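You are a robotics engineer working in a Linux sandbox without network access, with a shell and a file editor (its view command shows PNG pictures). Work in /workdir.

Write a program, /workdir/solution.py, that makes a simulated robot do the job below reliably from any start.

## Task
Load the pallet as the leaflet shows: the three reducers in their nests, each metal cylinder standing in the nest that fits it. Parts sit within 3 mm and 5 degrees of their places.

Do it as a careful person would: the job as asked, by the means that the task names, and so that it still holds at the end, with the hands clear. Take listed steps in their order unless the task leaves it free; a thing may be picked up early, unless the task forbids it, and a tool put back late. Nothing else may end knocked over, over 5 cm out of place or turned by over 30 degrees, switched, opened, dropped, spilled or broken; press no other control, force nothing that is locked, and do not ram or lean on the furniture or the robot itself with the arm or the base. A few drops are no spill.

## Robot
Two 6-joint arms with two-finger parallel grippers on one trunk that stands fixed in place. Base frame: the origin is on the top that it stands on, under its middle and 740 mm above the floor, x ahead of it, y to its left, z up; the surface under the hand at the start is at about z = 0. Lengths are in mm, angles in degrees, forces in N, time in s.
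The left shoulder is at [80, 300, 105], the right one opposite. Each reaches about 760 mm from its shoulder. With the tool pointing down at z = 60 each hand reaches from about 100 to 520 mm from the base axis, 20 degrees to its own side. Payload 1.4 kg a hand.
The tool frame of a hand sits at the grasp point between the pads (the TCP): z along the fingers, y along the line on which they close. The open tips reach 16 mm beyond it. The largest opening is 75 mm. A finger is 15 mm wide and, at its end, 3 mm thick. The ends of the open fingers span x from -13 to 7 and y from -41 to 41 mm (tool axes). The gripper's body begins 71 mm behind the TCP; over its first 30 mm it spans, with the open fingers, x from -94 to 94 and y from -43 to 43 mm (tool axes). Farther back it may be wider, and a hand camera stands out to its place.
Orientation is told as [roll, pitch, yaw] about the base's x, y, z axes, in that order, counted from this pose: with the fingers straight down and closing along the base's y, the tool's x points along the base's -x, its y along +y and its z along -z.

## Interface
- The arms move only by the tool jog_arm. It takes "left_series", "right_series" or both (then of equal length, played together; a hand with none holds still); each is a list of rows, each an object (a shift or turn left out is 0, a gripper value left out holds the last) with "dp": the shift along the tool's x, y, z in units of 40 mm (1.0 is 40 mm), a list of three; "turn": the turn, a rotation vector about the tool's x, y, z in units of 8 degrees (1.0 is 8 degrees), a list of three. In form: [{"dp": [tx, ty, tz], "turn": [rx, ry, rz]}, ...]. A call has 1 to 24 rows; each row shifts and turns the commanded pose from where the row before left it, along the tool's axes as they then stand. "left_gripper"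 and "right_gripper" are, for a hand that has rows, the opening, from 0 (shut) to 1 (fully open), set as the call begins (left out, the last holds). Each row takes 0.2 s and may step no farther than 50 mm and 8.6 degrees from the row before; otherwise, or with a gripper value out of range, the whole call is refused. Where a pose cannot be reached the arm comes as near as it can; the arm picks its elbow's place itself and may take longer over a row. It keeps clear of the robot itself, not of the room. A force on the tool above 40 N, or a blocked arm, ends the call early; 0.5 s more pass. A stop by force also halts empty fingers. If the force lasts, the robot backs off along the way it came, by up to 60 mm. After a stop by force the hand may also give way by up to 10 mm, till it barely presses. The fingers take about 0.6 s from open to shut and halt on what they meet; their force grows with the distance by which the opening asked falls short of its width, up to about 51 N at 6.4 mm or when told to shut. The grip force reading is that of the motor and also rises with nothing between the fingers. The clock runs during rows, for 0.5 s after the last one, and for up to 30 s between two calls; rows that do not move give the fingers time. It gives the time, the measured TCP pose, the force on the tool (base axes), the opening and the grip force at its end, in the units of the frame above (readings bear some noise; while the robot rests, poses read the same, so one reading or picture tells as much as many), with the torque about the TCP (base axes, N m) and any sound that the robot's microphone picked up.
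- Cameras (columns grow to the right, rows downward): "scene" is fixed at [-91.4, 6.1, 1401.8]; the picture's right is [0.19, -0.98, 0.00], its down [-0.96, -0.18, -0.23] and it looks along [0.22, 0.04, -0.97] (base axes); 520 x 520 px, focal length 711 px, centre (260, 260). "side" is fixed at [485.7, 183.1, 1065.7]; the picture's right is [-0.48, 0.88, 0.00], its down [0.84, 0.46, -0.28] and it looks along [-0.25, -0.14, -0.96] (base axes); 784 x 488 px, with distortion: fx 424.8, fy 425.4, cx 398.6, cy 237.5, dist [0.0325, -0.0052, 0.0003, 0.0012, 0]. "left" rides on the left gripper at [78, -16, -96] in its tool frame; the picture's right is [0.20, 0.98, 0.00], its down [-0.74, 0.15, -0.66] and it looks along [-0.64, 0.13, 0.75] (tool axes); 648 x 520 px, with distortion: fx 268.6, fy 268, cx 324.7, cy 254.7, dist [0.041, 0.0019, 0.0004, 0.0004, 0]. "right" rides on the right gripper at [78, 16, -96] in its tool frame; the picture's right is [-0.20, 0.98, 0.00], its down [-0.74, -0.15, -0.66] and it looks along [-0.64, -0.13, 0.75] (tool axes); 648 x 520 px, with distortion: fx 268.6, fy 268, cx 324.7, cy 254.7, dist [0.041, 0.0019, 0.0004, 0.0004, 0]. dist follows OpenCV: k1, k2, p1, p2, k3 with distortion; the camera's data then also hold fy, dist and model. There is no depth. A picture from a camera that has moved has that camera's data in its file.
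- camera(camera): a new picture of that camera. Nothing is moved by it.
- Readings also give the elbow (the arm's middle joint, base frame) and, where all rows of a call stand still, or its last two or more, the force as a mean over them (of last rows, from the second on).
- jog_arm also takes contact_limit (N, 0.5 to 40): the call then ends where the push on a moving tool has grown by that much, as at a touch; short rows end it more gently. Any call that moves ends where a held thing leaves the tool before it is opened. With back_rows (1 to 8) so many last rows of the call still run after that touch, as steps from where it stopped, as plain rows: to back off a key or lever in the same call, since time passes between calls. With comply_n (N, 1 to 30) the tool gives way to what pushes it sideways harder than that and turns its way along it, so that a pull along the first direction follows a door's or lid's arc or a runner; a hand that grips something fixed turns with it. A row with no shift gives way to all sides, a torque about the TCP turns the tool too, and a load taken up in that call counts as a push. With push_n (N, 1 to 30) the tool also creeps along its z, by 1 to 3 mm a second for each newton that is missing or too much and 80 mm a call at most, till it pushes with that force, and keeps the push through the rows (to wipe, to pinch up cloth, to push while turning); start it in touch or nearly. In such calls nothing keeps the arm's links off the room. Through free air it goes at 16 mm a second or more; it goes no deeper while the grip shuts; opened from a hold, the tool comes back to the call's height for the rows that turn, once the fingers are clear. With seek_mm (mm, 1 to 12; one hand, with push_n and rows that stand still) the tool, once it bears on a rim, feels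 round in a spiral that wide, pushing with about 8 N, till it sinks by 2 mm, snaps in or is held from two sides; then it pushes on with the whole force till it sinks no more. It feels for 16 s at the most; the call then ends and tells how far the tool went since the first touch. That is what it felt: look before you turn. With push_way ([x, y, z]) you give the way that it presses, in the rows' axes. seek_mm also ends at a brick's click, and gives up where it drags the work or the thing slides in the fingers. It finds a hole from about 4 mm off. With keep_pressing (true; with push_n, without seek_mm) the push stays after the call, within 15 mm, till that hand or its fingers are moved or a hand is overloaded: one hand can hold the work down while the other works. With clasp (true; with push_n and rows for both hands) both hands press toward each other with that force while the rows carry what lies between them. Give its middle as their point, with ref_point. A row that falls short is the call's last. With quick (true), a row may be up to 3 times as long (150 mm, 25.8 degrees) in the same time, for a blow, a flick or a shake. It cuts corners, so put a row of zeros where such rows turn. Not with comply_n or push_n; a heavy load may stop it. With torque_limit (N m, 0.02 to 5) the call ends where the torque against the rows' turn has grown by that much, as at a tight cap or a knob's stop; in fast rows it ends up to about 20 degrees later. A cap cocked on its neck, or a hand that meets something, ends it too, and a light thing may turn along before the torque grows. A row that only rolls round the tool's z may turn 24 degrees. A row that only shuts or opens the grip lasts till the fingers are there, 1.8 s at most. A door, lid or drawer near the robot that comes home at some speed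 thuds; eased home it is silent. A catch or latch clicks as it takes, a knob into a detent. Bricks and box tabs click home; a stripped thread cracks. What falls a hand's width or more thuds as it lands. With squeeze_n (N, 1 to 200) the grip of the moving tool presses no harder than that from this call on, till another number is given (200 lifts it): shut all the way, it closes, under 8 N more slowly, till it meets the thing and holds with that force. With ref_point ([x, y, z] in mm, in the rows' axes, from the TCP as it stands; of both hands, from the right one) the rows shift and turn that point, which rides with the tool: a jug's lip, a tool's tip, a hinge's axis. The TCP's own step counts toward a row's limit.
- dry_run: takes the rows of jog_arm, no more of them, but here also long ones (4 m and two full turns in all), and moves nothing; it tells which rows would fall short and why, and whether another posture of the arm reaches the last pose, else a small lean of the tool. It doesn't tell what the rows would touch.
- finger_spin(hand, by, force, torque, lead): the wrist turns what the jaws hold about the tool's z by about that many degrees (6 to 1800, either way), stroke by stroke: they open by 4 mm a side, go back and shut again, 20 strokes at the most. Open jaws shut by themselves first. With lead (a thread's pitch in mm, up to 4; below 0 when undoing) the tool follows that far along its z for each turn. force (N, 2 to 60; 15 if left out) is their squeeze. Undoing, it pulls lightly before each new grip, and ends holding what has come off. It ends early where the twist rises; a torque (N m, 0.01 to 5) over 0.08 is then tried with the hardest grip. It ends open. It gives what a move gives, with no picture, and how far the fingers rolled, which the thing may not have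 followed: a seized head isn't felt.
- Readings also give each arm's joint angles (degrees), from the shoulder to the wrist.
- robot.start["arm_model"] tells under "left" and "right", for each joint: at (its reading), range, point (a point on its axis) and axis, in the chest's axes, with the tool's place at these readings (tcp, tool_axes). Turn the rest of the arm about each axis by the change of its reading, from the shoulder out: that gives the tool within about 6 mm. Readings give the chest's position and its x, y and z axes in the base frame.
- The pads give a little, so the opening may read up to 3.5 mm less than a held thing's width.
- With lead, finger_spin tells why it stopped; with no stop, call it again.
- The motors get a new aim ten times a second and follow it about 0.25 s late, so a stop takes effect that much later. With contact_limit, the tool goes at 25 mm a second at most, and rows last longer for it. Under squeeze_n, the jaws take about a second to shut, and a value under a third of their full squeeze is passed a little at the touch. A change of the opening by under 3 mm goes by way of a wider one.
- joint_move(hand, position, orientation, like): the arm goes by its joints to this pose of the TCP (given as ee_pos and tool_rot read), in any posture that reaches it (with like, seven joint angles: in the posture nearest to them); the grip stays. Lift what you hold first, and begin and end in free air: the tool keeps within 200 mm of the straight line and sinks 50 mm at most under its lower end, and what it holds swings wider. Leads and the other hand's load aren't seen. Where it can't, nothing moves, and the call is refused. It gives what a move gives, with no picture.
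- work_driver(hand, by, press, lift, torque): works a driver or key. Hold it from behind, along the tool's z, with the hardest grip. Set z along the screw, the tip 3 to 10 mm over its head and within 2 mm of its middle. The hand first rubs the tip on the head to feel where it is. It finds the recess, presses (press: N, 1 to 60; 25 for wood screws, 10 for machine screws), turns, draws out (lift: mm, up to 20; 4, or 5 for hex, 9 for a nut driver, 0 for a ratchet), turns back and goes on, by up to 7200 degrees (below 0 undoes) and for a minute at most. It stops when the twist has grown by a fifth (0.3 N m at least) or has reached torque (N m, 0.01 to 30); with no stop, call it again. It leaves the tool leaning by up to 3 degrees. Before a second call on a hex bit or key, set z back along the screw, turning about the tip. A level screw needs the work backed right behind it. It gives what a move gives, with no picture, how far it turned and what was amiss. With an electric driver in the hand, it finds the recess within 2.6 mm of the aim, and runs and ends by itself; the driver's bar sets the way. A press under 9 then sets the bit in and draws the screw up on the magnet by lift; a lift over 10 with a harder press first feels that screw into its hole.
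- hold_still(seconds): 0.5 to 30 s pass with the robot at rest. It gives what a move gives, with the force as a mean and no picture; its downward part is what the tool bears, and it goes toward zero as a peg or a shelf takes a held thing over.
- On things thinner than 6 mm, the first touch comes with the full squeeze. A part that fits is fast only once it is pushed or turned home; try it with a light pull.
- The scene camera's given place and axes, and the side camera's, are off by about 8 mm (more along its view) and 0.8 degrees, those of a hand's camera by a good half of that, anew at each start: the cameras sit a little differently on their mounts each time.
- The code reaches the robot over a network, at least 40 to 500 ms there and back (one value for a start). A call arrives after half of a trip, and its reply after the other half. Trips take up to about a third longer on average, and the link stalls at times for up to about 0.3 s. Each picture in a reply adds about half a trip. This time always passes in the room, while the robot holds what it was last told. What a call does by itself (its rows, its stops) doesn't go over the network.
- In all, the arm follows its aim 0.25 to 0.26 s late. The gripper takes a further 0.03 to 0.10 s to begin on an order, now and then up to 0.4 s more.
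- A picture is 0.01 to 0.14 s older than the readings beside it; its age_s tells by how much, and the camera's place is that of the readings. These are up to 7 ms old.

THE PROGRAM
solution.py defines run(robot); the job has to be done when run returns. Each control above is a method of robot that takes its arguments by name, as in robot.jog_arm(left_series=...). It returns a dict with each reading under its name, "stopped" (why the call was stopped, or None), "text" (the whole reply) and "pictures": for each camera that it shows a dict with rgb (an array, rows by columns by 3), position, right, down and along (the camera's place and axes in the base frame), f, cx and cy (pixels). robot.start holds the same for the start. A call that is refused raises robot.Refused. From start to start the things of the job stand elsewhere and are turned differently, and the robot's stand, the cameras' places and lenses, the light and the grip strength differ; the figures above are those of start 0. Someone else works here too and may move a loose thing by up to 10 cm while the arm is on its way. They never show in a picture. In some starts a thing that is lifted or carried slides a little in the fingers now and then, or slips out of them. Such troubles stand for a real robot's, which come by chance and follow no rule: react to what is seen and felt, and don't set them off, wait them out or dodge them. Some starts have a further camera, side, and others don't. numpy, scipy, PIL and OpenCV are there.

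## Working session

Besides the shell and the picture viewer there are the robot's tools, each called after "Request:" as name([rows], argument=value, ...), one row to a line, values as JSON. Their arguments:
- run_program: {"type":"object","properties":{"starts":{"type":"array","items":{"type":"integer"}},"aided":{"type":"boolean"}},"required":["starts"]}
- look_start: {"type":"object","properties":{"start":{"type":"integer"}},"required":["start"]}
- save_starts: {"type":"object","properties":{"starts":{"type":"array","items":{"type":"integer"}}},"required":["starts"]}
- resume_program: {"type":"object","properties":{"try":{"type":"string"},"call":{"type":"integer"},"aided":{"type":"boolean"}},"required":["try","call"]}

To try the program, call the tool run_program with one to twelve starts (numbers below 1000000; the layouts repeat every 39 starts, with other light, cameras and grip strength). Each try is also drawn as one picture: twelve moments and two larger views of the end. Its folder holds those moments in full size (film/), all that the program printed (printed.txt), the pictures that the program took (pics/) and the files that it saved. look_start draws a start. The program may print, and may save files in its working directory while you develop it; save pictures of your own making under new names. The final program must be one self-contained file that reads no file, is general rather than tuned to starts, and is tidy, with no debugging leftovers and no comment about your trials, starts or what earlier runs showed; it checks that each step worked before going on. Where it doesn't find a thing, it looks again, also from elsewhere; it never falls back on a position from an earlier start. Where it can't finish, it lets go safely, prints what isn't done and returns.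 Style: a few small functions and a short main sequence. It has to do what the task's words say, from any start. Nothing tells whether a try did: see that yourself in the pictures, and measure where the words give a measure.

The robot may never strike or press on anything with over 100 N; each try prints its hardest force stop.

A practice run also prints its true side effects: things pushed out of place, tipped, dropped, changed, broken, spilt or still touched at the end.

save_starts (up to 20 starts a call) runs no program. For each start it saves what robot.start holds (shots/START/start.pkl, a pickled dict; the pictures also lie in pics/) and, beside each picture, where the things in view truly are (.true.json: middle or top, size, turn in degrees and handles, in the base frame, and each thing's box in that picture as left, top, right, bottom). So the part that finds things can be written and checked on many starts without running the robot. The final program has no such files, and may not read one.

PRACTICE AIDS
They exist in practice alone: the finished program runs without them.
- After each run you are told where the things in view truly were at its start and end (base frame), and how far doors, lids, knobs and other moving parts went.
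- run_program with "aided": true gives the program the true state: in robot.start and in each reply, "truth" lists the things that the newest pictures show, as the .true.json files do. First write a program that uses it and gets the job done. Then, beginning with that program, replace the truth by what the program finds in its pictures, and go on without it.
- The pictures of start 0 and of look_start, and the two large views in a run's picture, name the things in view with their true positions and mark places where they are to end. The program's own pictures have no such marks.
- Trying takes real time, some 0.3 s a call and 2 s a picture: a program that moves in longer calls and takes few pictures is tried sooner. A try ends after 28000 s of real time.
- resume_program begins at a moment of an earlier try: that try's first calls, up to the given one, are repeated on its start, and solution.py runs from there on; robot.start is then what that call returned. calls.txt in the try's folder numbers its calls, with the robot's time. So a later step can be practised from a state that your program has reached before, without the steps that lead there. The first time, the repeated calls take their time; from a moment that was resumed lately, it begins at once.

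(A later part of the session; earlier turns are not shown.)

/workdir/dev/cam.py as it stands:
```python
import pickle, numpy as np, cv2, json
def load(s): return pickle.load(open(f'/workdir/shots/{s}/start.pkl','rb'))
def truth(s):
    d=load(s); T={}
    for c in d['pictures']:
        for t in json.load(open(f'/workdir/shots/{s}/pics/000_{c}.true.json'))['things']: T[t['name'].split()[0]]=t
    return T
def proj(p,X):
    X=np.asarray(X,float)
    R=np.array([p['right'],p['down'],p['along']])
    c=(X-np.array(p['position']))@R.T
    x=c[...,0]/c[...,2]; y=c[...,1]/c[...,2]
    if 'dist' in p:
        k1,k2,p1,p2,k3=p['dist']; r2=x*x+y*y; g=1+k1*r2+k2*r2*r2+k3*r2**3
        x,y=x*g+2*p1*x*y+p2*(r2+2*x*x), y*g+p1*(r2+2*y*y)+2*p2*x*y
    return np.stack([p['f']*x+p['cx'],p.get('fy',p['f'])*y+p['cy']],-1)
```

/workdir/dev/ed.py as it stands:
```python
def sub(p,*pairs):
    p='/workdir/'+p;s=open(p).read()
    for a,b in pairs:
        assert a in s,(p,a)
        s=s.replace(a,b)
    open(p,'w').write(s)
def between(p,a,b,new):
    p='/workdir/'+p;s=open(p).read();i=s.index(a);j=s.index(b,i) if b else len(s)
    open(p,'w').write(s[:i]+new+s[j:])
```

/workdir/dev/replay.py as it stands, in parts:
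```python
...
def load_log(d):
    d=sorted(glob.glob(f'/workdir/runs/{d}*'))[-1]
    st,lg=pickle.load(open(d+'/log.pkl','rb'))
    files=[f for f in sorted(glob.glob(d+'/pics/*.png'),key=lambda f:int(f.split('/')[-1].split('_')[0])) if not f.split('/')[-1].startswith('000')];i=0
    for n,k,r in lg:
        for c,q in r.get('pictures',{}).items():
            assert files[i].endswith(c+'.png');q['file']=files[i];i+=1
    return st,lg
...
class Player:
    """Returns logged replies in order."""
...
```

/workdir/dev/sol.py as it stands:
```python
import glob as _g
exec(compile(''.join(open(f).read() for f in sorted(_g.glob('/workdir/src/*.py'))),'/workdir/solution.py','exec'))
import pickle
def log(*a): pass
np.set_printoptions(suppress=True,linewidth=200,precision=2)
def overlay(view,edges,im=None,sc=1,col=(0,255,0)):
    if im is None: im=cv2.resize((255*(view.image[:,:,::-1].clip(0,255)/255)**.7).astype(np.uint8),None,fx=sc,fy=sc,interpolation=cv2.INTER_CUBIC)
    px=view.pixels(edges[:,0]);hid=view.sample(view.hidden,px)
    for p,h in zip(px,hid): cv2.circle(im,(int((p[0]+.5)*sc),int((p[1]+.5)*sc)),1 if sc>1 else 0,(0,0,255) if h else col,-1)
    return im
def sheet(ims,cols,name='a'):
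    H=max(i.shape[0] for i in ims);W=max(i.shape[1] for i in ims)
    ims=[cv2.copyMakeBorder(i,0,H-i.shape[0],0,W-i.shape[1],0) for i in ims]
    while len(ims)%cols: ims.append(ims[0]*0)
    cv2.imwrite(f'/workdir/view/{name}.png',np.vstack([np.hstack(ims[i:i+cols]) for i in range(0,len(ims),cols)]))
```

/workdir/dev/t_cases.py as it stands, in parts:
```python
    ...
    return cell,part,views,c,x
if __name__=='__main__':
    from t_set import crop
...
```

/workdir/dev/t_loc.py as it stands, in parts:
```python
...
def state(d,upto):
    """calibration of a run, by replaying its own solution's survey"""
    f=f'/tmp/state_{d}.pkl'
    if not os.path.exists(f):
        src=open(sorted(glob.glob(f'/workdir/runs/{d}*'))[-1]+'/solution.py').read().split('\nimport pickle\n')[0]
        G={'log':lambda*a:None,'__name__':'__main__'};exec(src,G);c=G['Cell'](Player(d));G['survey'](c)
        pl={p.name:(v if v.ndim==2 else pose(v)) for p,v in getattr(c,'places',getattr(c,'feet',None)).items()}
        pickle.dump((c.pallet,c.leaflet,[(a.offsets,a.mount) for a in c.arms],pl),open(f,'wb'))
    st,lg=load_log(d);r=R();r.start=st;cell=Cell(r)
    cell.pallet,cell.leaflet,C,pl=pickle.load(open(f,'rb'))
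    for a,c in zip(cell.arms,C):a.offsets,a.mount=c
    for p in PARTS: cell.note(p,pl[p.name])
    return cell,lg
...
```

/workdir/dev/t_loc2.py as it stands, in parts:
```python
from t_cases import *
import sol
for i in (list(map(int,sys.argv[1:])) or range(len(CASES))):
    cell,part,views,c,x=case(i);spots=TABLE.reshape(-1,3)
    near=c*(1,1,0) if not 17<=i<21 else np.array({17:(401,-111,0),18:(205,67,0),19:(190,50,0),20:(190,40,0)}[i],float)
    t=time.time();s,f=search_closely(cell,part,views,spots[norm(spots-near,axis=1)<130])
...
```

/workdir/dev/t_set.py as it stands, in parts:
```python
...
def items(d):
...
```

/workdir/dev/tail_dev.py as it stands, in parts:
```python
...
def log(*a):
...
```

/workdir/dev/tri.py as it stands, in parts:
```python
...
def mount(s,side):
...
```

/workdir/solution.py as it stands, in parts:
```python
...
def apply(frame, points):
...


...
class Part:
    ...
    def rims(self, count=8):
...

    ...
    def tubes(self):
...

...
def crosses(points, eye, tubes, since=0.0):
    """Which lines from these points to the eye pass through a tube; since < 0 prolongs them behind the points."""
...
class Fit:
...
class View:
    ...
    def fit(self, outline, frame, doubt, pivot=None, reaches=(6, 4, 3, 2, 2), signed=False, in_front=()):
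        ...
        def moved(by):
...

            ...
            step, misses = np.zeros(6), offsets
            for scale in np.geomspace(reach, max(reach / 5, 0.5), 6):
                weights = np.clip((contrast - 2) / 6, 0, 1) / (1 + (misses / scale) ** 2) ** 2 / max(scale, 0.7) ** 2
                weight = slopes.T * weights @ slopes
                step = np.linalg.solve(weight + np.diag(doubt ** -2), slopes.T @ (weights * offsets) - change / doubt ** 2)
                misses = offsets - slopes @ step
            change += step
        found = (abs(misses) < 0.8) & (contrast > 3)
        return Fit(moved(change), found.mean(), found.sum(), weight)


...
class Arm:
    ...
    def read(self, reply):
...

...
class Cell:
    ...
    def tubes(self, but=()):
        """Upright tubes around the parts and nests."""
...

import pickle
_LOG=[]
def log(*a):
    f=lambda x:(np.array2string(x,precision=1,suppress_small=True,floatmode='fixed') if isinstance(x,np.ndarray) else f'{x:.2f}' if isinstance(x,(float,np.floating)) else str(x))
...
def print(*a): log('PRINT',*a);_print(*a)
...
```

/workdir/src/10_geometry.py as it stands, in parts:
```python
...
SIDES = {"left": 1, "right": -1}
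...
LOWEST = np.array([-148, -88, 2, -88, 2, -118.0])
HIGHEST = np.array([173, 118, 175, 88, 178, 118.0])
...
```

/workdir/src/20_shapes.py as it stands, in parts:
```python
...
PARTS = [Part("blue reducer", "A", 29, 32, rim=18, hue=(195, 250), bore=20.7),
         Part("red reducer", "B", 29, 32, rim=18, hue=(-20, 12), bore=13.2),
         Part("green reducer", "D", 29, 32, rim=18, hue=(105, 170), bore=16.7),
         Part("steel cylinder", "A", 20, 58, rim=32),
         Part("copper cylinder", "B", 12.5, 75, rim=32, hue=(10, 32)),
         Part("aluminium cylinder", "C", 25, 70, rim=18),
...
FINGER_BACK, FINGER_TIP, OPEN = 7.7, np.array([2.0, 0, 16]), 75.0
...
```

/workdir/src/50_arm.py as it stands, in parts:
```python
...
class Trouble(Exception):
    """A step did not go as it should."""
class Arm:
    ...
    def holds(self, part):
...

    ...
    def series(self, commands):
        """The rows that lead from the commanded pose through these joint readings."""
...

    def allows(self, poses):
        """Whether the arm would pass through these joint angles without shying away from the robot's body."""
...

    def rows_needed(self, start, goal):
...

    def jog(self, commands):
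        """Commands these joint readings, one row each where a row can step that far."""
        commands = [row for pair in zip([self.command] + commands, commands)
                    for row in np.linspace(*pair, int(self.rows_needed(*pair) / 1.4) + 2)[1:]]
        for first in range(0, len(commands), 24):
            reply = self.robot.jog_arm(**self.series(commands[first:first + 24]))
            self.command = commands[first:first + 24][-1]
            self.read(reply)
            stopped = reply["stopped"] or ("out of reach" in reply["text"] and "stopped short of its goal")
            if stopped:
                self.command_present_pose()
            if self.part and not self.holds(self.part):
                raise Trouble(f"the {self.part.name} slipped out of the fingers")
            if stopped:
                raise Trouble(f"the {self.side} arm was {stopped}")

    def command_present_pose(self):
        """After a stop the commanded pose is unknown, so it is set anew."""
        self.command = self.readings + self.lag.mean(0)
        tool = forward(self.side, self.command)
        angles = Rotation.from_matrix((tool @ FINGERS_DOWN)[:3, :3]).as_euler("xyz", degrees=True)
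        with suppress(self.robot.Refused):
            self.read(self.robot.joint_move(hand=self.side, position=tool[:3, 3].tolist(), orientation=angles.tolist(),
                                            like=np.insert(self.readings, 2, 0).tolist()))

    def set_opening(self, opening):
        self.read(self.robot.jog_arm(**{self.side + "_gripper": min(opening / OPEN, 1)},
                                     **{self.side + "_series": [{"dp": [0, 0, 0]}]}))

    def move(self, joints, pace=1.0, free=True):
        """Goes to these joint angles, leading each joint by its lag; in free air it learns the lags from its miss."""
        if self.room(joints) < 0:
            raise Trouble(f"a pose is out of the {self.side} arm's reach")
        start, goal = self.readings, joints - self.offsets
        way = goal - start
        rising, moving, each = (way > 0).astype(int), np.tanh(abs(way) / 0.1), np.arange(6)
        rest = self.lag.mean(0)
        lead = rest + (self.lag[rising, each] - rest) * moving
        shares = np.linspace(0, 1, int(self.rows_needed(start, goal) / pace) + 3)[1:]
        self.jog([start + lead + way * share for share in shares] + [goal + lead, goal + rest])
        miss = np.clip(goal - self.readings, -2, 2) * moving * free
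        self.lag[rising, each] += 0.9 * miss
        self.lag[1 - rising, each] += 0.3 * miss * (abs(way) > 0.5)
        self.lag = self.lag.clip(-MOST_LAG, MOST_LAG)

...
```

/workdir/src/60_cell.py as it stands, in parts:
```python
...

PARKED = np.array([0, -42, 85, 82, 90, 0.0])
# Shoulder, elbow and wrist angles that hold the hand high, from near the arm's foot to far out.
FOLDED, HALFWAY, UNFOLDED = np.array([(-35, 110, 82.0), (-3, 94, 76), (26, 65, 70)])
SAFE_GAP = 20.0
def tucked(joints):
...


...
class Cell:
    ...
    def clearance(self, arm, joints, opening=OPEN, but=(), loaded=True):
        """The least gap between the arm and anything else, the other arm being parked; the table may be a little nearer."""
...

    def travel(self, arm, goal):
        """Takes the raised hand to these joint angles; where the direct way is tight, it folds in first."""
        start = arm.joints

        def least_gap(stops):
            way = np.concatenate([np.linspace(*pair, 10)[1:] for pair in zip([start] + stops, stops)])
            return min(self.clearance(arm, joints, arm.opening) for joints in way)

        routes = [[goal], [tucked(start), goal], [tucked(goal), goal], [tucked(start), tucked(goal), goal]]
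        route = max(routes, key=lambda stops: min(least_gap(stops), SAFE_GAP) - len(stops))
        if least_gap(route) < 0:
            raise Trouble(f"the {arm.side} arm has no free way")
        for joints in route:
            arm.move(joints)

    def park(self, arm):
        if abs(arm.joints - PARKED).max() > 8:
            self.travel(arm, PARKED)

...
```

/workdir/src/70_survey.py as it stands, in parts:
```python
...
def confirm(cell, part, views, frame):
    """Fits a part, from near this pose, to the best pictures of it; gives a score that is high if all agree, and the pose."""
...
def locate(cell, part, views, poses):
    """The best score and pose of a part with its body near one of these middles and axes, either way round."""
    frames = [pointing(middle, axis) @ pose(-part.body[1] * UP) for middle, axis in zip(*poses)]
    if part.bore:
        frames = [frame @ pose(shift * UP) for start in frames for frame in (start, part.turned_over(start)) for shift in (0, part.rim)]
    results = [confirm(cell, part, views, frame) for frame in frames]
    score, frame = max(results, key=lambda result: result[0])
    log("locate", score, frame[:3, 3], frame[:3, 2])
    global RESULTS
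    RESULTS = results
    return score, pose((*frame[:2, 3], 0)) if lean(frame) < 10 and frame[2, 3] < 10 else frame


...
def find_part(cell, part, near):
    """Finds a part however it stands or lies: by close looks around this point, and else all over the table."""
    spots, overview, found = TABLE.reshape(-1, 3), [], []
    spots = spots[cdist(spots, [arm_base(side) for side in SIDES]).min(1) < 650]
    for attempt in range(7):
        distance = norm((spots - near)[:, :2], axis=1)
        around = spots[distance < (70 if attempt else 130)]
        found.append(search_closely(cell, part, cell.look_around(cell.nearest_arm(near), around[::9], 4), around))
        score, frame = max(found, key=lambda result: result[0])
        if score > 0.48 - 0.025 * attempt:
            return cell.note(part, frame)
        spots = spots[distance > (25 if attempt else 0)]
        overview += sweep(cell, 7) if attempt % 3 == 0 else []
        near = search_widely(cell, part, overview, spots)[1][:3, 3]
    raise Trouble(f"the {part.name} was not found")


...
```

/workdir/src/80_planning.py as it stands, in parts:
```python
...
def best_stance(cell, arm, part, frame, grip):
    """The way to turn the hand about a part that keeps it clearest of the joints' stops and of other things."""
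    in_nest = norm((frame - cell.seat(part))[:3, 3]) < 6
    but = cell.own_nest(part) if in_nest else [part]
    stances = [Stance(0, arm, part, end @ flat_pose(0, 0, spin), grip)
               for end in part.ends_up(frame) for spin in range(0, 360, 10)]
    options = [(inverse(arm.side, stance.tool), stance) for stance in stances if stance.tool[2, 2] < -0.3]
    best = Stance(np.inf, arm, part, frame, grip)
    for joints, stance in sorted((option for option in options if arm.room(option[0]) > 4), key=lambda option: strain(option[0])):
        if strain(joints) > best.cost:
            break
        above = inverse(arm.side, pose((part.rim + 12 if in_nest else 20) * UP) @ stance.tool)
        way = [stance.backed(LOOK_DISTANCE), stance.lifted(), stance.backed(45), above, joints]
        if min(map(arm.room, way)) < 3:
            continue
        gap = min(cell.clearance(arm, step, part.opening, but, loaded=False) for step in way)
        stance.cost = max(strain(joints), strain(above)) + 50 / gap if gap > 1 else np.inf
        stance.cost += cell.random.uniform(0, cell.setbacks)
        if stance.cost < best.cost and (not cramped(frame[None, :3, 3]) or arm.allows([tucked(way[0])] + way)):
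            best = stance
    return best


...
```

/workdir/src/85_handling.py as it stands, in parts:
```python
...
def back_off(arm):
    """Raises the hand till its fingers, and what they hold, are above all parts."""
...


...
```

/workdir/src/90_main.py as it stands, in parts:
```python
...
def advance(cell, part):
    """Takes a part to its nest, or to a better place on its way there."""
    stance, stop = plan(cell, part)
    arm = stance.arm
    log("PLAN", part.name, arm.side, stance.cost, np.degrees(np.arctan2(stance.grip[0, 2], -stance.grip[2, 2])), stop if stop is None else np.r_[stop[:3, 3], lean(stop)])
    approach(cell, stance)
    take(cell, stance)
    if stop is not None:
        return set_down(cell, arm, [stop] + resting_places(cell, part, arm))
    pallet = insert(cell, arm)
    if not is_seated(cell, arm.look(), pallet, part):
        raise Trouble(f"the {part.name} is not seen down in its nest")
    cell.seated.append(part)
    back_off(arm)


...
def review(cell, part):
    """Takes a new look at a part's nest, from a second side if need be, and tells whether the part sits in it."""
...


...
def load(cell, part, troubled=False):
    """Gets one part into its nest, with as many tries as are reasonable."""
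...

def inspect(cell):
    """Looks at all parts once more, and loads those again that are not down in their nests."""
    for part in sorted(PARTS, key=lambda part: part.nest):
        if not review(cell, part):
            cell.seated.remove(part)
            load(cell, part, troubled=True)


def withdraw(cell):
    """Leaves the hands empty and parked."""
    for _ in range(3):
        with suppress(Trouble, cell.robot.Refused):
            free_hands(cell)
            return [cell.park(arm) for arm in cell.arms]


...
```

```bash
cd /workdir/dev && python - <<'E'
from ed import *
sub('src/70_survey.py',("0.48 - 0.025 * attempt","0.45 - 0.02 * attempt"))
E
cat > t_share.py <<'E'
# replays a run with its own code, and records both kinds of share
from replay import *
import sys,collections
d=sys.argv[1]
src=open(sorted(glob.glob(f'/workdir/runs/{d}*'))[-1]+'/solution.py').read().split('\nimport pickle\n')[0]
src=src.replace("        return Fit(moved(change), found.mean()","        REC(found.mean(),np.average(found, weights=1 / (cdist(pixels, pixels) < 3).sum(1)))\n        return Fit(moved(change), found.mean()")
S=collections.defaultdict(list)
def REC(a,b):
    f=sys._getframe(2);n=f.f_code.co_name
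    S[n].append((a,b))
G={'log':lambda*a:None,'__name__':'__main__','REC':REC};exec(src,G)
try:G['run'](Player(d))
except AssertionError as e:print('diverged',e)
for n,v in S.items():
    v=np.array(v);print(d,n,len(v),np.percentile(v[:,0],[0,10,50]),np.percentile(v[:,1],[0,10,50]))
E
export OMP_NUM_THREADS=1; (python t_share.py 017_start12;python t_share.py 017_start6) > /tmp/o7 2>&1 & python t_share.py 017_start16; python t_share.py 017_start10; wait; cat /tmp/o7
```

```text
Stopped: the right arm was stopped short of its goal.
The pallet is loaded.
017_start16 calibrate_mount 2 [0.98 0.98 0.99] [0.99 0.99 0.99]
017_start16 sight_pallet 8 [0.93 0.94 0.96] [0.93 0.94 0.96]
017_start16 track 21 [0.53 0.71 0.93] [0.53 0.73 0.93]
017_start16 <genexpr> 56 [0.46 0.66 0.84] [0.47 0.66 0.84]
017_start16 track_pallet 35 [0.78 0.83 0.91] [0.8  0.85 0.92]
017_start16 is_seated 7 [0.79 0.82 0.93] [0.75 0.83 0.93]
Looking again: the steel cylinder is no longer where it was seen.
Looking again: the brass cylinder slipped out of the fingers.
Stopped: the right arm was stopped short of its goal.
The pallet is loaded.
017_start10 calibrate_mount 2 [0.99 0.99 1.  ] [0.98 0.99 0.99]
017_start10 sight_pallet 9 [0.89 0.94 0.98] [0.87 0.93 0.98]
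017_start10 track 34 [0.24 0.72 0.86] [0.25 0.71 0.87]
017_start10 <genexpr> 68 [0.55 0.63 0.76] [0.55 0.65 0.76]
017_start10 track_pallet 43 [0.74 0.78 0.87] [0.77 0.79 0.87]
017_start10 is_seated 7 [0.53 0.73 0.87] [0.52 0.72 0.88]
The pallet is loaded.
017_start12 calibrate_mount 2 [0.98 0.98 0.99] [0.97 0.98 0.99]
017_start12 sight_pallet 9 [0.82 0.88 0.95] [0.86 0.89 0.95]
017_start12 track 23 [0.55 0.66 0.8 ] [0.55 0.67 0.82]
017_start12 <genexpr> 62 [0.57 0.68 0.76] [0.58 0.66 0.74]
017_start12 track_pallet 45 [0.76 0.81 0.87] [0.77 0.8  0.88]
017_start12 is_seated 14 [0.77 0.81 0.89] [0.8  0.85 0.9 ]
Looking again: the blue reducer is no longer where it was seen.
Looking again: the red reducer slipped out of the fingers.
The pallet is loaded.
017_start6 calibrate_mount 2 [0.99 0.99 0.99] [0.99 0.99 0.99]
017_start6 sight_pallet 8 [0.93 0.94 0.95] [0.91 0.93 0.95]
017_start6 track 34 [0.09 0.77 0.92] [0.09 0.78 0.94]
017_start6 track_pallet 49 [0.83 0.85 0.9 ] [0.82 0.85 0.9 ]
017_start6 <genexpr> 66 [0.75 0.8  0.85] [0.74 0.79 0.85]
017_start6 is_seated 14 [0.84 0.86 0.94] [0.86 0.89 0.95]
```

```bash
cd /workdir/dev && cat > t_reach.py <<'E'
from replay import *
import sys
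for d in sorted(glob.glob(f'/workdir/runs/{sys.argv[1]}*')):
    st,lg=pickle.load(open(d+'/log.pkl','rb'));c=0
    for i,(n,k,r) in enumerate(lg,1):
        L=[l for l in r['text'].split('\n') if ('out of reach' in l or 'leant' in l or 'short' in l) and 'head pan' not in l]
        if n!='dry_run' and L and c<3:
            c+=1;sd=[s for s in SIDES if s+'_series' in k] or [k.get('hand')]
            print(d[-11:],i,n,len(k.get(sd[0]+'_series',[])),k.get(sd[0]+'_gripper'),np.round(r[sd[0]+'_joint angles']),L[0][:260])
E
python t_reach.py 01[67]
```

```text
016_start10 173 jog_arm 9 None [  70.   33.    0.   72.   47.  103. -100.] right hand out of reach, approached as far as the arm can: row 1 (row 1: the arm would meet the other arm; short by 11.0 mm and 2.0 degrees)
/016_start6 202 jog_arm 4 None [80. 33.  0. 78. 26. 87. -5.] the left forearm leant on something, up to 4 N
/016_start6 205 jog_arm 4 None [80. 33.  0. 79. 25. 87. -5.] left hand out of reach, approached as far as the arm can: row 1 (row 1: the arm would meet the other arm; short by 15.0 mm and 2.0 degrees)
/016_start6 206 jog_arm 4 None [80. 33.  0. 79. 25. 87. -5.] left hand out of reach, approached as far as the arm can: row 1 (row 1: the arm would meet the other arm; short by 27.0 mm and 4.0 degrees)
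017_start10 638 jog_arm 1 0.72 [ 52.  -3.   0. 120.  52.  80. -31.] right hand out of reach, approached as far as the arm can: row 1 (row 1: the arm can't take that pose from this posture; short by 0.0 mm and 3.0 degrees)
017_start10 650 jog_arm 21 None [ 27. -39.   0.  86.  85. 110.  16.] right hand out of reach, approached as far as the arm can: row 19 (row 19: joint 4 at its end (1 is at the shoulder); short by 4.0 mm and 1.0 degrees)
017_start13 303 jog_arm 4 None [116. -63.   0. 151.  56. 140.  48.] left hand out of reach, approached as far as the arm can: row 1 (row 1: the arm would meet the robot's body; short by 6.0 mm and 1.0 degrees)
017_start13 305 jog_arm 4 None [116. -63.   0. 151.  57. 140.  48.] left hand out of reach, approached as far as the arm can: row 1 (row 1: the arm would meet the robot's body; short by 9.0 mm and 1.0 degrees)
017_start13 307 jog_arm 4 None [116. -63.   0. 151.  57. 140.  48.] left hand out of reach, approached as far as the arm can: row 1 (row 1: the arm would meet the robot's body; short by 10.0 mm and 1.0 degrees)
017_start16 271 jog_arm 1 0.72 [ 60. -10.   0. 126.  49.  90.   0.] right hand out of reach, approached as far as the arm can: row 1 (row 1: the arm can't take that pose from this posture; short by 0.0 mm and 3.0 degrees)
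017_start16 275 jog_arm 17 None [ 28. -38.   0.  84.  86. 112.  14.] right hand out of reach, approached as far as the arm can: row 15 (row 15: joint 4 at its end (1 is at the shoulder); short by 9.0 mm and 2.0 degrees)
```

```bash
cd /workdir/dev && python - <<'E'
from replay import *
for d,a,b in (('017_start10',632,641),('017_start16',264,274)):
    st,lg=pickle.load(open(f'/workdir/runs/{d}/log.pkl','rb'))
    for i in range(a,b+1):
        n,k,r=lg[i-1];sd=[s for s in SIDES if s+'_series' in k] or [k.get('hand')]
        if n=='jog_arm':print(i,n,len(k[sd[0]+'_series']),k.get(sd[0]+'_gripper'),np.round(r[sd[0]+'_joint angles'],1),r[sd[0]+'_ee_pos'],r[sd[0]+'_tool_rot'],r[sd[0]+'_ft_force'],r[sd[0]+'_grip_width'])
        else: print(i,n)
E
tail -32 ../runs/017_start16/trace.txt | cut -c1-120
```

```text
632 jog_arm 4 None [ 50.9  -4.7   0.  113.9  58.9  80.5 -30.5] [220.9, -92.9, 100.2] [2.1, -15.1, 82.1] [1.9, 0.0, -3.3] 31.7
633 jog_arm 4 None [ 52.1  -4.8   0.  113.9  58.9  80.5 -30.5] [216.9, -89.7, 100.1] [2.0, -15.1, 83.3] [0.7, 1.4, -4.1] 31.7
634 camera
635 jog_arm 7 None [ 51.6  -4.    0.  116.3  55.9  79.9 -30.5] [218.0, -89.4, 86.4] [2.6, -15.2, 82.8] [-0.6, 0.8, -4.1] 31.7
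636 jog_arm 7 None [ 51.7  -3.4   0.  119.4  52.2  80.  -30.8] [217.6, -89.5, 71.0] [2.5, -15.2, 83.2] [-0.1, 1.8, -3.6] 31.7
637 jog_arm 6 None [ 51.7  -2.9   0.  119.5  51.9  80.  -30.7] [217.7, -89.1, 68.2] [2.7, -15.0, 83.1] [-0.9, 0.2, 3.7] 31.7
638 jog_arm 1 0.72 [ 51.8  -2.9   0.  119.5  52.1  80.  -30.8] [217.3, -89.4, 68.2] [2.7, -14.8, 83.3] [0.5, 0.8, -0.7] 53.7
639 jog_arm 6 None [ 48.7  -2.    0.  111.3  64.7  79.4 -32.6] [219.5, -106.9, 100.4] [5.7, -10.8, 81.4] [0.3, 0.5, -0.6] 53.7
640 camera
641 jog_arm 5 None [ 48.3   0.3   0.  103.1  72.8  79.5 -32.8] [223.2, -106.8, 126.5] [6.8, -8.8, 80.9] [-2.0, -0.9, -1.3] 53.7
264 jog_arm 4 None [ 59.8 -11.3   0.  119.4  56.6  90.1   0.2] [181.5, -91.9, 101.7] [-0.1, -15.3, 59.6] [0.4, -0.7, -4.3] 31.6
265 jog_arm 4 None [ 60.4 -11.6   0.  119.3  56.6  90.    0.1] [178.7, -90.7, 102.9] [0.0, -15.7, 60.3] [0.0, 0.2, -4.8] 31.6
266 jog_arm 4 None [ 60.4 -11.6   0.  119.3  56.6  90.    0.1] [179.0, -90.7, 103.0] [0.0, -15.7, 60.3] [-0.1, 0.6, -4.1] 31.6
267 camera
268 jog_arm 7 None [ 60.4 -11.    0.  122.5  53.   90.1   0.1] [179.5, -89.8, 87.1] [0.0, -15.6, 60.3] [0.0, 0.0, -5.4] 31.6
269 jog_arm 7 None [ 60.2 -10.6   0.  125.9  49.   89.7   0.1] [179.0, -90.4, 70.6] [0.3, -15.6, 60.1] [-0.3, -0.5, -5.5] 31.6
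270 jog_arm 5 None [ 60.1 -10.5   0.  126.2  48.6  89.8   0.1] [179.7, -90.8, 69.2] [0.2, -15.7, 60.0] [-1.9, 1.1, -0.2] 31.6
271 jog_arm 1 0.72 [ 60.2 -10.5   0.  126.2  48.7  89.8   0.1] [179.2, -91.0, 69.1] [0.2, -15.6, 60.1] [0.1, -0.3, 0.0] 53.6
272 jog_arm 6 None [ 59.8 -10.7   0.  116.2  61.6  89.8  -0.1] [177.3, -97.8, 112.7] [0.2, -12.9, 59.8] [0.5, -0.6, 0.0] 53.6
273 camera
274 jog_arm 4 None [ 59.7  -7.8   0.  109.7  66.6  89.8   0. ] [181.5, -91.6, 130.6] [0.2, -11.5, 59.7] [-1.0, -0.9, 0.0] 53.6
[240] held 0.96 0.96 [ 0.1  0.0 -0.1] [-0.0  0.0  0.0]
[240] pallet 0.90 140 [-0.8  0.6 -0.4] [-0.0  0.1  0.2]
[240]    line [-0.5 -1.0 23.0] 0.37 49.40
[241]    lower 7.94 [-0.8 -1.0 11.3]
[242]    lower -4 [-0.9 -0.7  1.9]
[245] pallet 0.93 166 [ 0.3 -0.6 -0.1] [-0.1 -0.0 -0.2]
[245] seated aluminium cylinder 0.94 58 [-0.9 -0.7  1.9]
[246] PLAN brass cylinder right 1.89 18.00 None
[250] spot 0.60 [-2.0 -6.0  0.0]
[250] pick 1.00 [ 499.4 -266.0   -0.7] 0.00
[250]     miss [  0.4  -5.5 109.0]
[253] pick 1.00 [ 499.5 -264.6   -0.3] 0.00
[253]     miss [-1.8  1.9 43.7]
[256] pick 0.85 [ 499.9 -265.5   -0.6] 0.00
[256]     miss [-0.0 -0.6 -1.0]
[257] grip 31.60 32
[261] held 0.73 0.73 [-0.5 -0.2  0.8] [-0.2  0.3  0.0]
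[261] pallet 0.94 206 [0.5 1.7 1.2] [-0.1 -0.0 -0.3]
[261]    line [-6.5 -1.3 95.5] 1.97 31.60
[263] held 0.81 0.82 [-0.0 -0.0 -0.1] [-0.1  0.1  0.0]
[263] pallet 0.97 195 [-0.4 -0.4  0.5] [-0.1  0.1  0.1]
[263]    line [-1.8  1.1 49.5] 1.01 31.60
[267] held 0.88 0.87 [-0.1 -0.0  0.0] [-0.1 -0.0  0.0]
[267] pallet 0.95 174 [-0.1 -0.0  0.3] [ 0.0 -0.0  0.0]
[267]    line [-0.3  0.0 35.9] 1.01 31.60
[268]    lower 20.91 [-0.2  0.9 20.4]
[269]    lower 3.39 [-0.9  1.2  3.9]
[270]    lower -4 [-0.8  0.3  2.5]
[273] pallet 0.88 178 [ 0.6 -0.2 -0.3] [-0.1 -0.2  0.2]
[273] seated brass cylinder 0.94 51 [0.5 0.1 1.6]
[276] PRINT Stopped: the right arm was stopped short of its goal.
[280] PRINT The pallet is loaded.
```

```bash
cd /workdir/dev && python - <<'E'
from ed import *
between('src/50_arm.py','    def jog(self, commands):','    def command_present_pose','''    def send(self, commands, **more):
        """One call with a row for each of these joint readings; gives why it was stopped, if it was."""
        reply = self.robot.jog_arm(**self.series(commands), **more)
        self.command = commands[-1]
        self.read(reply)
        stopped = reply["stopped"] or ("out of reach" in reply["text"] and "stopped short of its goal")
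        if stopped:
            self.command_present_pose()
        return stopped

    def jog(self, commands):
        """Commands these joint readings, one row each where a row can step that far."""
        commands = list(np.clip(commands, LOWEST, HIGHEST))
        commands = [row for pair in zip([self.command] + commands, commands)
                    for row in np.linspace(*pair, int(self.rows_needed(*pair) / 1.4) + 2)[1:]]
        for first in range(0, len(commands), 24):
            stopped = self.send(commands[first:first + 24])
            if self.part and not self.holds(self.part):
                raise Trouble(f"the {self.part.name} slipped out of the fingers")
            if stopped:
                raise Trouble(f"the {self.side} arm was {stopped}")

''')
between('src/50_arm.py','    def set_opening(self','    def move(self','''    def set_opening(self, opening):
        self.send([self.command], **{self.side + "_gripper": min(opening / OPEN, 1)})

''')
sub('src/60_cell.py',("PARKED = np.array([0, -42, 85, 82, 90, 0.0])","PARKED = np.array([0, -42, 85, 78, 90, 0.0])"),("(-35, 110, 82.0)","(-35, 110, 79.0)"))
between('src/60_cell.py','    def travel(self','    def park(self','''    def travel(self, arm, goal):
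        """Takes the raised hand to these joint angles; where the direct way is tight, it folds in first."""
        start = arm.joints

        def way(stops):
            return np.concatenate([np.linspace(*pair, 9)[1:] for pair in zip([start] + stops, stops)])

        routes = [[goal], [tucked(start), goal], [tucked(goal), goal], [tucked(start), tucked(goal), goal]]
        gaps = [min(SAFE_GAP, *(self.clearance(arm, joints, arm.opening) for joints in way(stops))) for stops in routes]
        routes = [routes[index] for index in np.argsort(np.array([1, 2, 2, 3]) - gaps) if gaps[index] >= 0]
        if not routes:
            raise Trouble(f"the {arm.side} arm has no free way")
        for joints in next((stops for stops in routes if arm.allows(way(stops))), routes[0]):
            arm.move(joints)

''')
sub('src/80_planning.py',("if min(map(arm.room, way)) < 3:","if min(map(arm.room, way)) < 3 or way[0][0] > 95:"))
sub('src/90_main.py',("""        back_off(arm)
        arm.set_opening(OPEN)""","""        with suppress(Trouble):
            back_off(arm)
        arm.set_opening(OPEN)"""))
between('src/90_main.py','def inspect(cell','def withdraw','''def inspect(cell):
    """Looks at all parts once more, and loads those cylinders again that are not down in their nests."""
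    for part in sorted(PARTS, key=lambda part: part.nest):
        with suppress(Trouble, cell.robot.Refused):
            if review(cell, part):
                continue
        cell.seated.remove(part)
        if not part.bore:
            load(cell, part, troubled=True)


''')
E
sed -n '/\[35[0-9]\]/p;/\[360\]/p;/\[38[0-9]\]/p;/\[39[0-9]\]/p' ../runs/017_start10/trace.txt | cut -c1-110; grep -c "lower -4" ../runs/01[67]*/trace.txt | tr '\n' ' '; OMP_NUM_THREADS=1 python t_pic.py 0.6 017_start10:353,356,359
```

```text
[353] spot 0.39 [-6.0  2.0  0.0]
[353] pick 0.76 [ 493.1 -169.7   -0.1] 0.00
[353]     miss [ -1.3   3.0 108.5]
[355] pick 0.72 [ 495.3 -170.1   -0.7] 0.00
[355]     miss [-1.6  1.0 47.6]
[360] pick 0.24 [ 497.0 -169.4   -1.1] 0.00
[360] PRINT Looking again: the steel cylinder is no longer where it was seen.
[381] locate 0.55 [ 497.1 -171.1   -6.5] [ 0.1 -0.0  1.0]
../runs/016_start10/trace.txt:0 ../runs/016_start4/trace.txt:7 ../runs/016_start6/trace.txt:4 ../runs/016_start7/trace.txt:7 ../runs/017_start10/trace.txt:7 ../runs/017_start12/trace.txt:7 ../runs/017_start13/trace.txt:3 ../runs/017_start14/trace.txt:7 ../runs/017_start15/trace.txt:1 ../runs/017_start16/trace.txt:7 ../runs/017_start17/trace.txt:7 ../runs/017_start6/trace.txt:7 
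```

View /workdir/view/a.png

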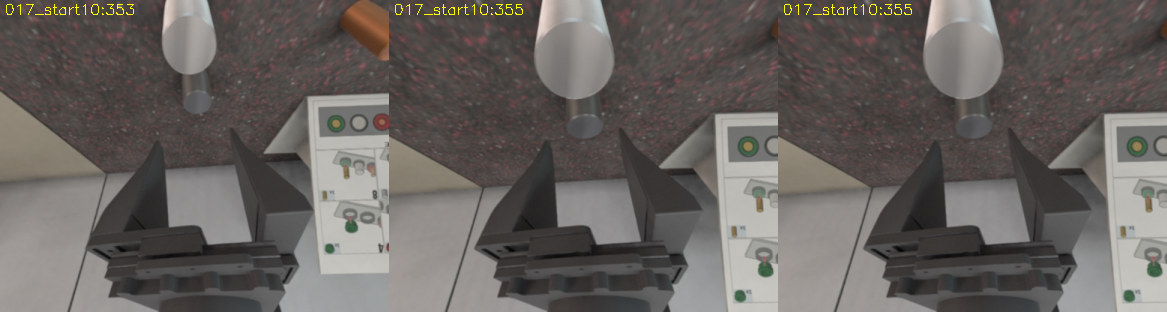

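```bash
cd /workdir/dev && python - <<'E'
from ed import *
sub('src/80_planning.py',("""        stance.cost += cell.random.uniform(0, cell.setbacks)
""","""        hidden = crosses(apply(frame, part.rims()), apply(stance.tool, arm.mount[:3, 3]), cell.tubes(but)).mean()
        stance.cost += 6 * hidden + cell.random.uniform(0, cell.setbacks)
"""),("keeps it clearest of the joints' stops and of other things.","keeps it clearest of the joints' stops and of other things, and the part in view."))
sub('src/70_survey.py',("""    results = [confirm(cell, part, views, frame) for frame in frames]
    score, frame = max(results, key=lambda result: result[0])
""","""    score, frame = max((confirm(cell, part, views, frame) for frame in frames), key=lambda result: result[0])
"""),("""    global RESULTS
    RESULTS = results
""",""))
E
cd .. && sh dev/build.sh && python -m pyflakes solution.py 2>&1 | head; cat dev/summ.py
```

```text
python3.13: No module named pyflakes
# short summary of runs: summ.py 015
import sys,glob,re,numpy as np
for d in sorted(glob.glob(f'/workdir/runs/{sys.argv[1]}*'),key=lambda d:int(d.split('start')[-1])):
    L=open(d+'/trace.txt').read().split('\n');g=lambda k:[l for l in L if re.match(r'\[\d+\] +'+k,l)]
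    sh=lambda k,i:min([float(l.split()[i]) for l in g(k)],default=0)
    print(d.split('/')[-1],'plans',len(g('PLAN')),'picks',len(g('pick')),'lines',len(g('line')),'lowers',len(g('lower')),'minshare pick %.2f pallet %.2f held %.2f seated %.2f'%(sh('pick',2),sh('pallet',2),min([max(map(float,l.split()[2:4])) for l in g('held')],default=0),sh('seated',4)))
    for l in L:
        if re.search('STOP|Trying|Stopped|NOTE',l) or 'PLAN' in l and 'None' not in l: print('    ',l[:130])
```

Request:
run_program(starts=[13,15,18,19,20,21], aided=true)

```text
start 13: the program ran to its end; ended at 604 s after 520 calls; force stops 0; side effects: none; picture: runs/018_start13/film.png
truly, at the start (base frame, mm): loading pallet middle [195.0, 4.0, 16.0], turned 97.0 degrees; blue reducer middle [383.0, 61.0, 16.0], turned 27.0 degrees; red reducer middle [391.0, 384.0, 16.0], turned -167.0 degrees; green reducer middle [232.0, 524.0, 16.0], turned 150.0 degrees; steel cylinder middle [493.0, 2.0, 29.0], turned -44.0 degrees; copper cylinder middle [399.0, -135.0, 38.0], turned 124.0 degrees; aluminium cylinder middle [397.0, -64.0, 35.0], turned -153.0 degrees; brass cylinder middle [380.0, -327.0, 33.0], turned -84.0 degrees; leaflet middle [652.0, 111.0, 133.0], turned -92.0 degrees
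truly, at the end (base frame, mm): loading pallet middle [195.0, 4.0, 16.0], turned 97.0 degrees; blue reducer middle [201.0, -111.0, 30.0], turned 3.0 degrees; red reducer middle [191.0, -30.0, 30.0], turned 111.0 degrees; green reducer middle [171.0, 133.0, 30.0], turned -12.0 degrees; steel cylinder middle [201.0, -111.0, 43.0], turned 2.0 degrees; copper cylinder middle [191.0, -30.0, 52.0], turned -178.0 degrees; aluminium cylinder middle [181.0, 51.0, 49.0], turned -107.0 degrees; brass cylinder middle [172.0, 133.0, 47.0], turned 2.0 degrees
Looking again: the blue reducer is no longer where it was seen.
Looking again: the green reducer slipped out of the fingers.
The pallet is loaded.

start 15: the program ran to its end; ended at 790 s after 633 calls; force stops 0; side effects: none; picture: runs/018_start15/film.png
truly, at the start (base frame, mm): loading pallet middle [271.0, -31.0, 16.0], turned 170.0 degrees; blue reducer middle [482.0, 251.0, 16.0], turned -43.0 degrees; red reducer middle [377.0, 202.0, 16.0], turned -1.0 degrees; green reducer middle [232.0, 196.0, 16.0], turned 167.0 degrees; steel cylinder middle [187.0, -412.0, 29.0], turned 95.0 degrees; copper cylinder middle [481.0, -338.0, 38.0], turned 119.0 degrees; aluminium cylinder middle [276.0, -211.0, 35.0], turned -121.0 degrees; brass cylinder middle [361.0, -416.0, 33.0], turned 84.0 degrees; leaflet middle [638.0, -84.0, 133.0], turned -96.0 degrees
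truly, at the end (base frame, mm): loading pallet middle [271.0, -31.0, 16.0], turned 170.0 degrees; blue reducer middle [384.0, -60.0, 30.0], turned -78.0 degrees; red reducer middle [302.0, -44.0, 30.0], turned -38.0 degrees; green reducer middle [141.0, -16.0, 30.0], turned 117.0 degrees; steel cylinder middle [384.0, -60.0, 43.0], turned -162.0 degrees; copper cylinder middle [302.0, -44.0, 52.0], turned 160.0 degrees; aluminium cylinder middle [221.0, -30.0, 49.0], turned -120.0 degrees; brass cylinder middle [141.0, -16.0, 47.0], turned 175.0 degrees
Looking again: the blue reducer slipped out of the fingers.
Looking again: the green reducer slipped out of the fingers.
The pallet is loaded.

start 18: the program ran to its end; ended at 814 s after 779 calls; force stops 0; side effects: none; picture: runs/018_start18/film.png
truly, at the start (base frame, mm): loading pallet middle [255.0, 119.0, 16.0], turned 171.0 degrees; blue reducer middle [513.0, 226.0, 16.0], turned -49.0 degrees; red reducer middle [276.0, 455.0, 16.0], turned -42.0 degrees; green reducer middle [524.0, 466.0, 16.0], turned -82.0 degrees; steel cylinder middle [441.0, -31.0, 29.0], turned 124.0 degrees; copper cylinder middle [169.0, -178.0, 38.0], turned 61.0 degrees; aluminium cylinder middle [159.0, -21.0, 35.0], turned -138.0 degrees; brass cylinder middle [325.0, -88.0, 33.0], turned 128.0 degrees; leaflet middle [676.0, 194.0, 133.0], turned -90.0 degrees; belt pulley middle [345.0, -676.0, 10.0], turned -90.0 degrees
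truly, at the end (base frame, mm): loading pallet middle [255.0, 119.0, 16.0], turned 171.0 degrees; blue reducer middle [368.0, 93.0, 30.0], turned -77.0 degrees; red reducer middle [287.0, 105.0, 30.0], turned -119.0 degrees; green reducer middle [125.0, 131.0, 30.0], turned -149.0 degrees; steel cylinder middle [369.0, 93.0, 43.0], turned 137.0 degrees; copper cylinder middle [287.0, 105.0, 52.0], turned 25.0 degrees; aluminium cylinder middle [206.0, 118.0, 49.0], turned -135.0 degrees; brass cylinder middle [126.0, 130.0, 47.0], turned 170.0 degrees
The pallet is loaded.

start 19: the program ran to its end; ended at 709 s after 462 calls; force stops 0; side effects: none; picture: runs/018_start19/film.png
truly, at the start (base frame, mm): loading pallet middle [226.0, 189.0, 16.0], turned 74.0 degrees; blue reducer middle [162.0, 547.0, 16.0], turned 150.0 degrees; red reducer middle [362.0, 652.0, 16.0], turned 21.0 degrees; green reducer middle [495.0, 427.0, 16.0], turned -132.0 degrees; steel cylinder middle [218.0, -155.0, 29.0], turned -43.0 degrees; copper cylinder middle [439.0, -117.0, 38.0], turned 1.0 degrees; aluminium cylinder middle [200.0, -65.0, 35.0], turned -119.0 degrees; brass cylinder middle [499.0, -163.0, 33.0], turned 143.0 degrees; leaflet middle [507.0, 155.0, 133.0], turned -90.0 degrees; belt pulley middle [295.0, -676.0, 10.0], turned -90.0 degrees
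truly, at the end (base frame, mm): loading pallet middle [226.0, 189.0, 16.0], turned 74.0 degrees; blue reducer middle [188.0, 80.0, 30.0], turned 3.0 degrees; red reducer middle [210.0, 159.0, 30.0], turned -106.0 degrees; green reducer middle [254.0, 318.0, 30.0], turned -40.0 degrees; steel cylinder middle [188.0, 80.0, 43.0], turned -61.0 degrees; copper cylinder middle [210.0, 159.0, 52.0], turned 82.0 degrees; aluminium cylinder middle [231.0, 238.0, 49.0], turned -117.0 degrees; brass cylinder middle [254.0, 318.0, 47.0], turned -84.0 degrees; leaflet middle [507.0, 155.0, 133.0], turned -90.0 degrees
The pallet is loaded.

start 20: the program ran to its end; ended at 480 s after 358 calls; force stops 0; side effects: none; picture: runs/018_start20/film.png
truly, at the start (base frame, mm): loading pallet middle [194.0, 46.0, 16.0], turned -86.0 degrees; blue reducer middle [238.0, 448.0, 16.0], turned -170.0 degrees; red reducer middle [360.0, 175.0, 16.0], turned 58.0 degrees; green reducer middle [314.0, 350.0, 16.0], turned 74.0 degrees; steel cylinder middle [351.0, -78.0, 29.0], turned -41.0 degrees; copper cylinder middle [525.0, -334.0, 38.0], turned 163.0 degrees; aluminium cylinder middle [394.0, 75.0, 35.0], turned 29.0 degrees; brass cylinder middle [50.0, -142.0, 33.0], turned -178.0 degrees; leaflet middle [577.0, 123.0, 133.0], turned -92.0 degrees
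truly, at the end (base frame, mm): loading pallet middle [194.0, 46.0, 16.0], turned -86.0 degrees; blue reducer middle [325.0, 231.0, 16.0], turned 90.0 degrees; red reducer middle [360.0, 175.0, 16.0], turned 58.0 degrees; green reducer middle [314.0, 350.0, 16.0], turned 74.0 degrees; steel cylinder middle [351.0, -78.0, 29.0], turned -41.0 degrees; copper cylinder middle [525.0, -334.0, 38.0], turned 163.0 degrees; aluminium cylinder middle [394.0, 75.0, 35.0], turned 29.0 degrees; brass cylinder middle [50.0, -142.0, 33.0], turned -178.0 degrees
Looking again: the blue reducer slipped out of the fingers.
Looking again: the left arm has no free way.
Looking again: the left arm has no free way.
Looking again: the left arm has no free way.
Looking again: no arm can take the blue reducer to its nest.
Looking again: no arm can take the blue reducer to its nest.
Looking again: no arm can take the blue reducer to its nest.
Looking again: no arm can take the blue reducer to its nest.
Looking again: no arm can take the blue reducer to its nest.
Looking again: no arm can take the blue reducer to its nest.
Looking again: no arm can take the blue reducer to its nest.
Looking again: no arm can take the blue reducer to its nest.
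Stopped: the blue reducer could not be loaded.
Not done: blue reducer, red reducer, green reducer, steel cylinder, copper cylinder, aluminium cylinder, brass cylinder

start 21: the program ran to its end; ended at 461 s after 334 calls; force stops 0; side effects: none; picture: runs/018_start21/film.png
truly, at the start (base frame, mm): loading pallet middle [214.0, 166.0, 16.0], turned -101.0 degrees; blue reducer middle [284.0, 513.0, 16.0], turned 75.0 degrees; red reducer middle [363.0, 123.0, 16.0], turned -41.0 degrees; green reducer middle [382.0, 313.0, 16.0], turned 152.0 degrees; steel cylinder middle [437.0, -106.0, 29.0], turned -101.0 degrees; copper cylinder middle [339.0, -210.0, 38.0], turned -166.0 degrees; aluminium cylinder middle [170.0, -195.0, 35.0], turned 96.0 degrees; brass cylinder middle [392.0, -204.0, 33.0], turned 43.0 degrees; leaflet middle [590.0, 251.0, 133.0], turned -82.0 degrees
truly, at the end (base frame, mm): loading pallet middle [214.0, 166.0, 16.0], turned -101.0 degrees; blue reducer middle [244.0, 278.0, 30.0], turned 64.0 degrees; red reducer middle [228.0, 197.0, 30.0], turned -70.0 degrees; green reducer middle [196.0, 36.0, 30.0], turned 91.0 degrees; steel cylinder middle [245.0, 278.0, 43.0], turned -31.0 degrees; copper cylinder middle [228.0, 197.0, 52.0], turned -93.0 degrees; aluminium cylinder middle [212.0, 117.0, 49.0], turned 85.0 degrees; brass cylinder middle [196.0, 37.0, 47.0], turned 93.0 degrees
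The pallet is loaded.
```

```bash
cd /workdir/dev && sed -i "s/STOP|Trying|Stopped|NOTE/STOP|Looking|Stopped|locate/" summ.py && python summ.py 018 | cut -c1-140 | head -70; python - <<'E'
from cam import truth
import numpy as np,glob,json
for s in range(39):
    T={}
    for f in glob.glob(f'/workdir/shots/{s}/pics/*.true.json'):
        t=json.load(open(f));t=t['things'] if isinstance(t,dict) else t
        for x in t:T[x['name']]=x
    P=[x for n,x in T.items() if 'reducer' in n or 'cylinder' in n]
    for n,x in T.items():
        if not any(k in n for k in ('reducer','cylinder','pallet','leaflet')):print(s,n,x['centre'],x.get('size'),round(min(np.hypot(*(np.array(x['centre'])-p['centre'])[:2]) for p in P)))
E
```

```text
018_start13 plans 9 picks 26 lines 25 lowers 17 minshare pick 0.11 pallet 0.72 held 0.66 seated 0.82
     [80] locate 0.47 [495.4   0.6  -1.5] [0.0 0.0 1.0]
     [88] PRINT Looking again: the blue reducer is no longer where it was seen.
     [111] locate 0.71 [466.7  70.8  -2.2] [0.0 0.0 1.0]
     [192] STOP 284.10 stopped in row 12 (left hand): the held thing left the tool; the commanded pose is now the measured one
     [193] PRINT Looking again: the green reducer slipped out of the fingers.
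     [215] locate 0.61 [245.1 279.6  -0.5] [0.0 0.0 1.0]
018_start15 plans 9 picks 30 lines 26 lowers 17 minshare pick 0.49 pallet 0.70 held 0.63 seated 0.71
     [87] STOP 153.20 stopped in row 8 (left hand): the held thing left the tool; the commanded pose is now the measured one
     [88] PRINT Looking again: the blue reducer slipped out of the fingers.
     [112] locate 0.69 [468.1 210.3   1.1] [0.0 0.0 1.0]
     [233] STOP 342.40 stopped in row 7 (left hand): the held thing left the tool; the commanded pose is now the measured one
     [234] PRINT Looking again: the green reducer slipped out of the fingers.
     [261] locate 0.64 [226.4 202.9   1.1] [ 0.0 -0.0  1.0]
018_start18 plans 7 picks 22 lines 30 lowers 17 minshare pick 0.74 pallet 0.74 held 0.74 seated 0.77
     [88] locate 0.29 [361.3 110.7  24.0] [-0.2 -0.7  0.7]
     [135] locate 0.74 [434.9 -27.7  -2.7] [-0.0  0.0  1.0]
     [148] locate 0.66 [441.5 -31.5   5.3] [0.0 0.0 1.0]
018_start19 plans 8 picks 28 lines 27 lowers 22 minshare pick 0.64 pallet 0.77 held 0.66 seated 0.71
     [86] locate 0.71 [496.5 415.7  -1.9] [ 0.0 -0.0  1.0]
     [340] PLAN brass cylinder right 1.92 18.00 [300.0 -10.0   0.0   0.0]
018_start20 plans 1 picks 3 lines 0 lowers 0 minshare pick 0.75 pallet 0.75 held 0.00 seated 0.28
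     [83] locate 0.77 [  59.1 -142.5    4.9] [ 0.0 -0.0  1.0]
     [100] STOP 145.90 stopped in row 22 (left hand): the held thing left the tool; the commanded pose is now the measured one
     [101] PRINT Looking again: the blue reducer slipped out of the fingers.
     [111] PRINT Looking again: the left arm has no free way.
     [120] PRINT Looking again: the left arm has no free way.
     [148] PRINT Looking again: the left arm has no free way.
     [178] locate 0.81 [323.1 238.4  35.4] [ 0.0  0.0 -1.0]
     [178] PRINT Looking again: no arm can take the blue reducer to its nest.
     [199] locate 0.79 [323.4 240.2  32.6] [-0.0  0.0 -1.0]
     [199] PRINT Looking again: no arm can take the blue reducer to its nest.
     [219] locate 0.81 [323.3 240.0  35.2] [ 0.0  0.0 -1.0]
     [219] PRINT Looking again: no arm can take the blue reducer to its nest.
     [239] locate 0.78 [323.4 239.2  34.2] [-0.0  0.0 -1.0]
     [274] PRINT Looking again: no arm can take the blue reducer to its nest.
     [294] locate 0.78 [323.2 240.7  33.2] [-0.0  0.0 -1.0]
     [294] PRINT Looking again: no arm can take the blue reducer to its nest.
     [314] locate 0.79 [323.5 240.1  34.3] [-0.0  0.0 -1.0]
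     [314] PRINT Looking again: no arm can take the blue reducer to its nest.
     [334] locate 0.79 [323.5 239.1  36.0] [-0.0  0.0 -1.0]
     [334] PRINT Looking again: no arm can take the blue reducer to its nest.
     [354] locate 0.79 [323.8 239.8  35.2] [ 0.0  0.0 -1.0]
     [354] PRINT Looking again: no arm can take the blue reducer to its nest.
     [354] PRINT Stopped: the blue reducer could not be loaded.
018_start21 plans 7 picks 21 lines 23 lowers 17 minshare pick 0.57 pallet 0.75 held 0.54 seated 0.53
2 belt pulley [295.0, -676.0, 10.0] [58.0, 58.0, 20.0] 511
18 belt pulley [345.0, -676.0, 10.0] [58.0, 58.0, 20.0] 528
19 belt pulley [295.0, -676.0, 10.0] [58.0, 58.0, 20.0] 527
28 belt pulley [345.0, -626.0, 10.0] [58.0, 58.0, 20.0] 478
```

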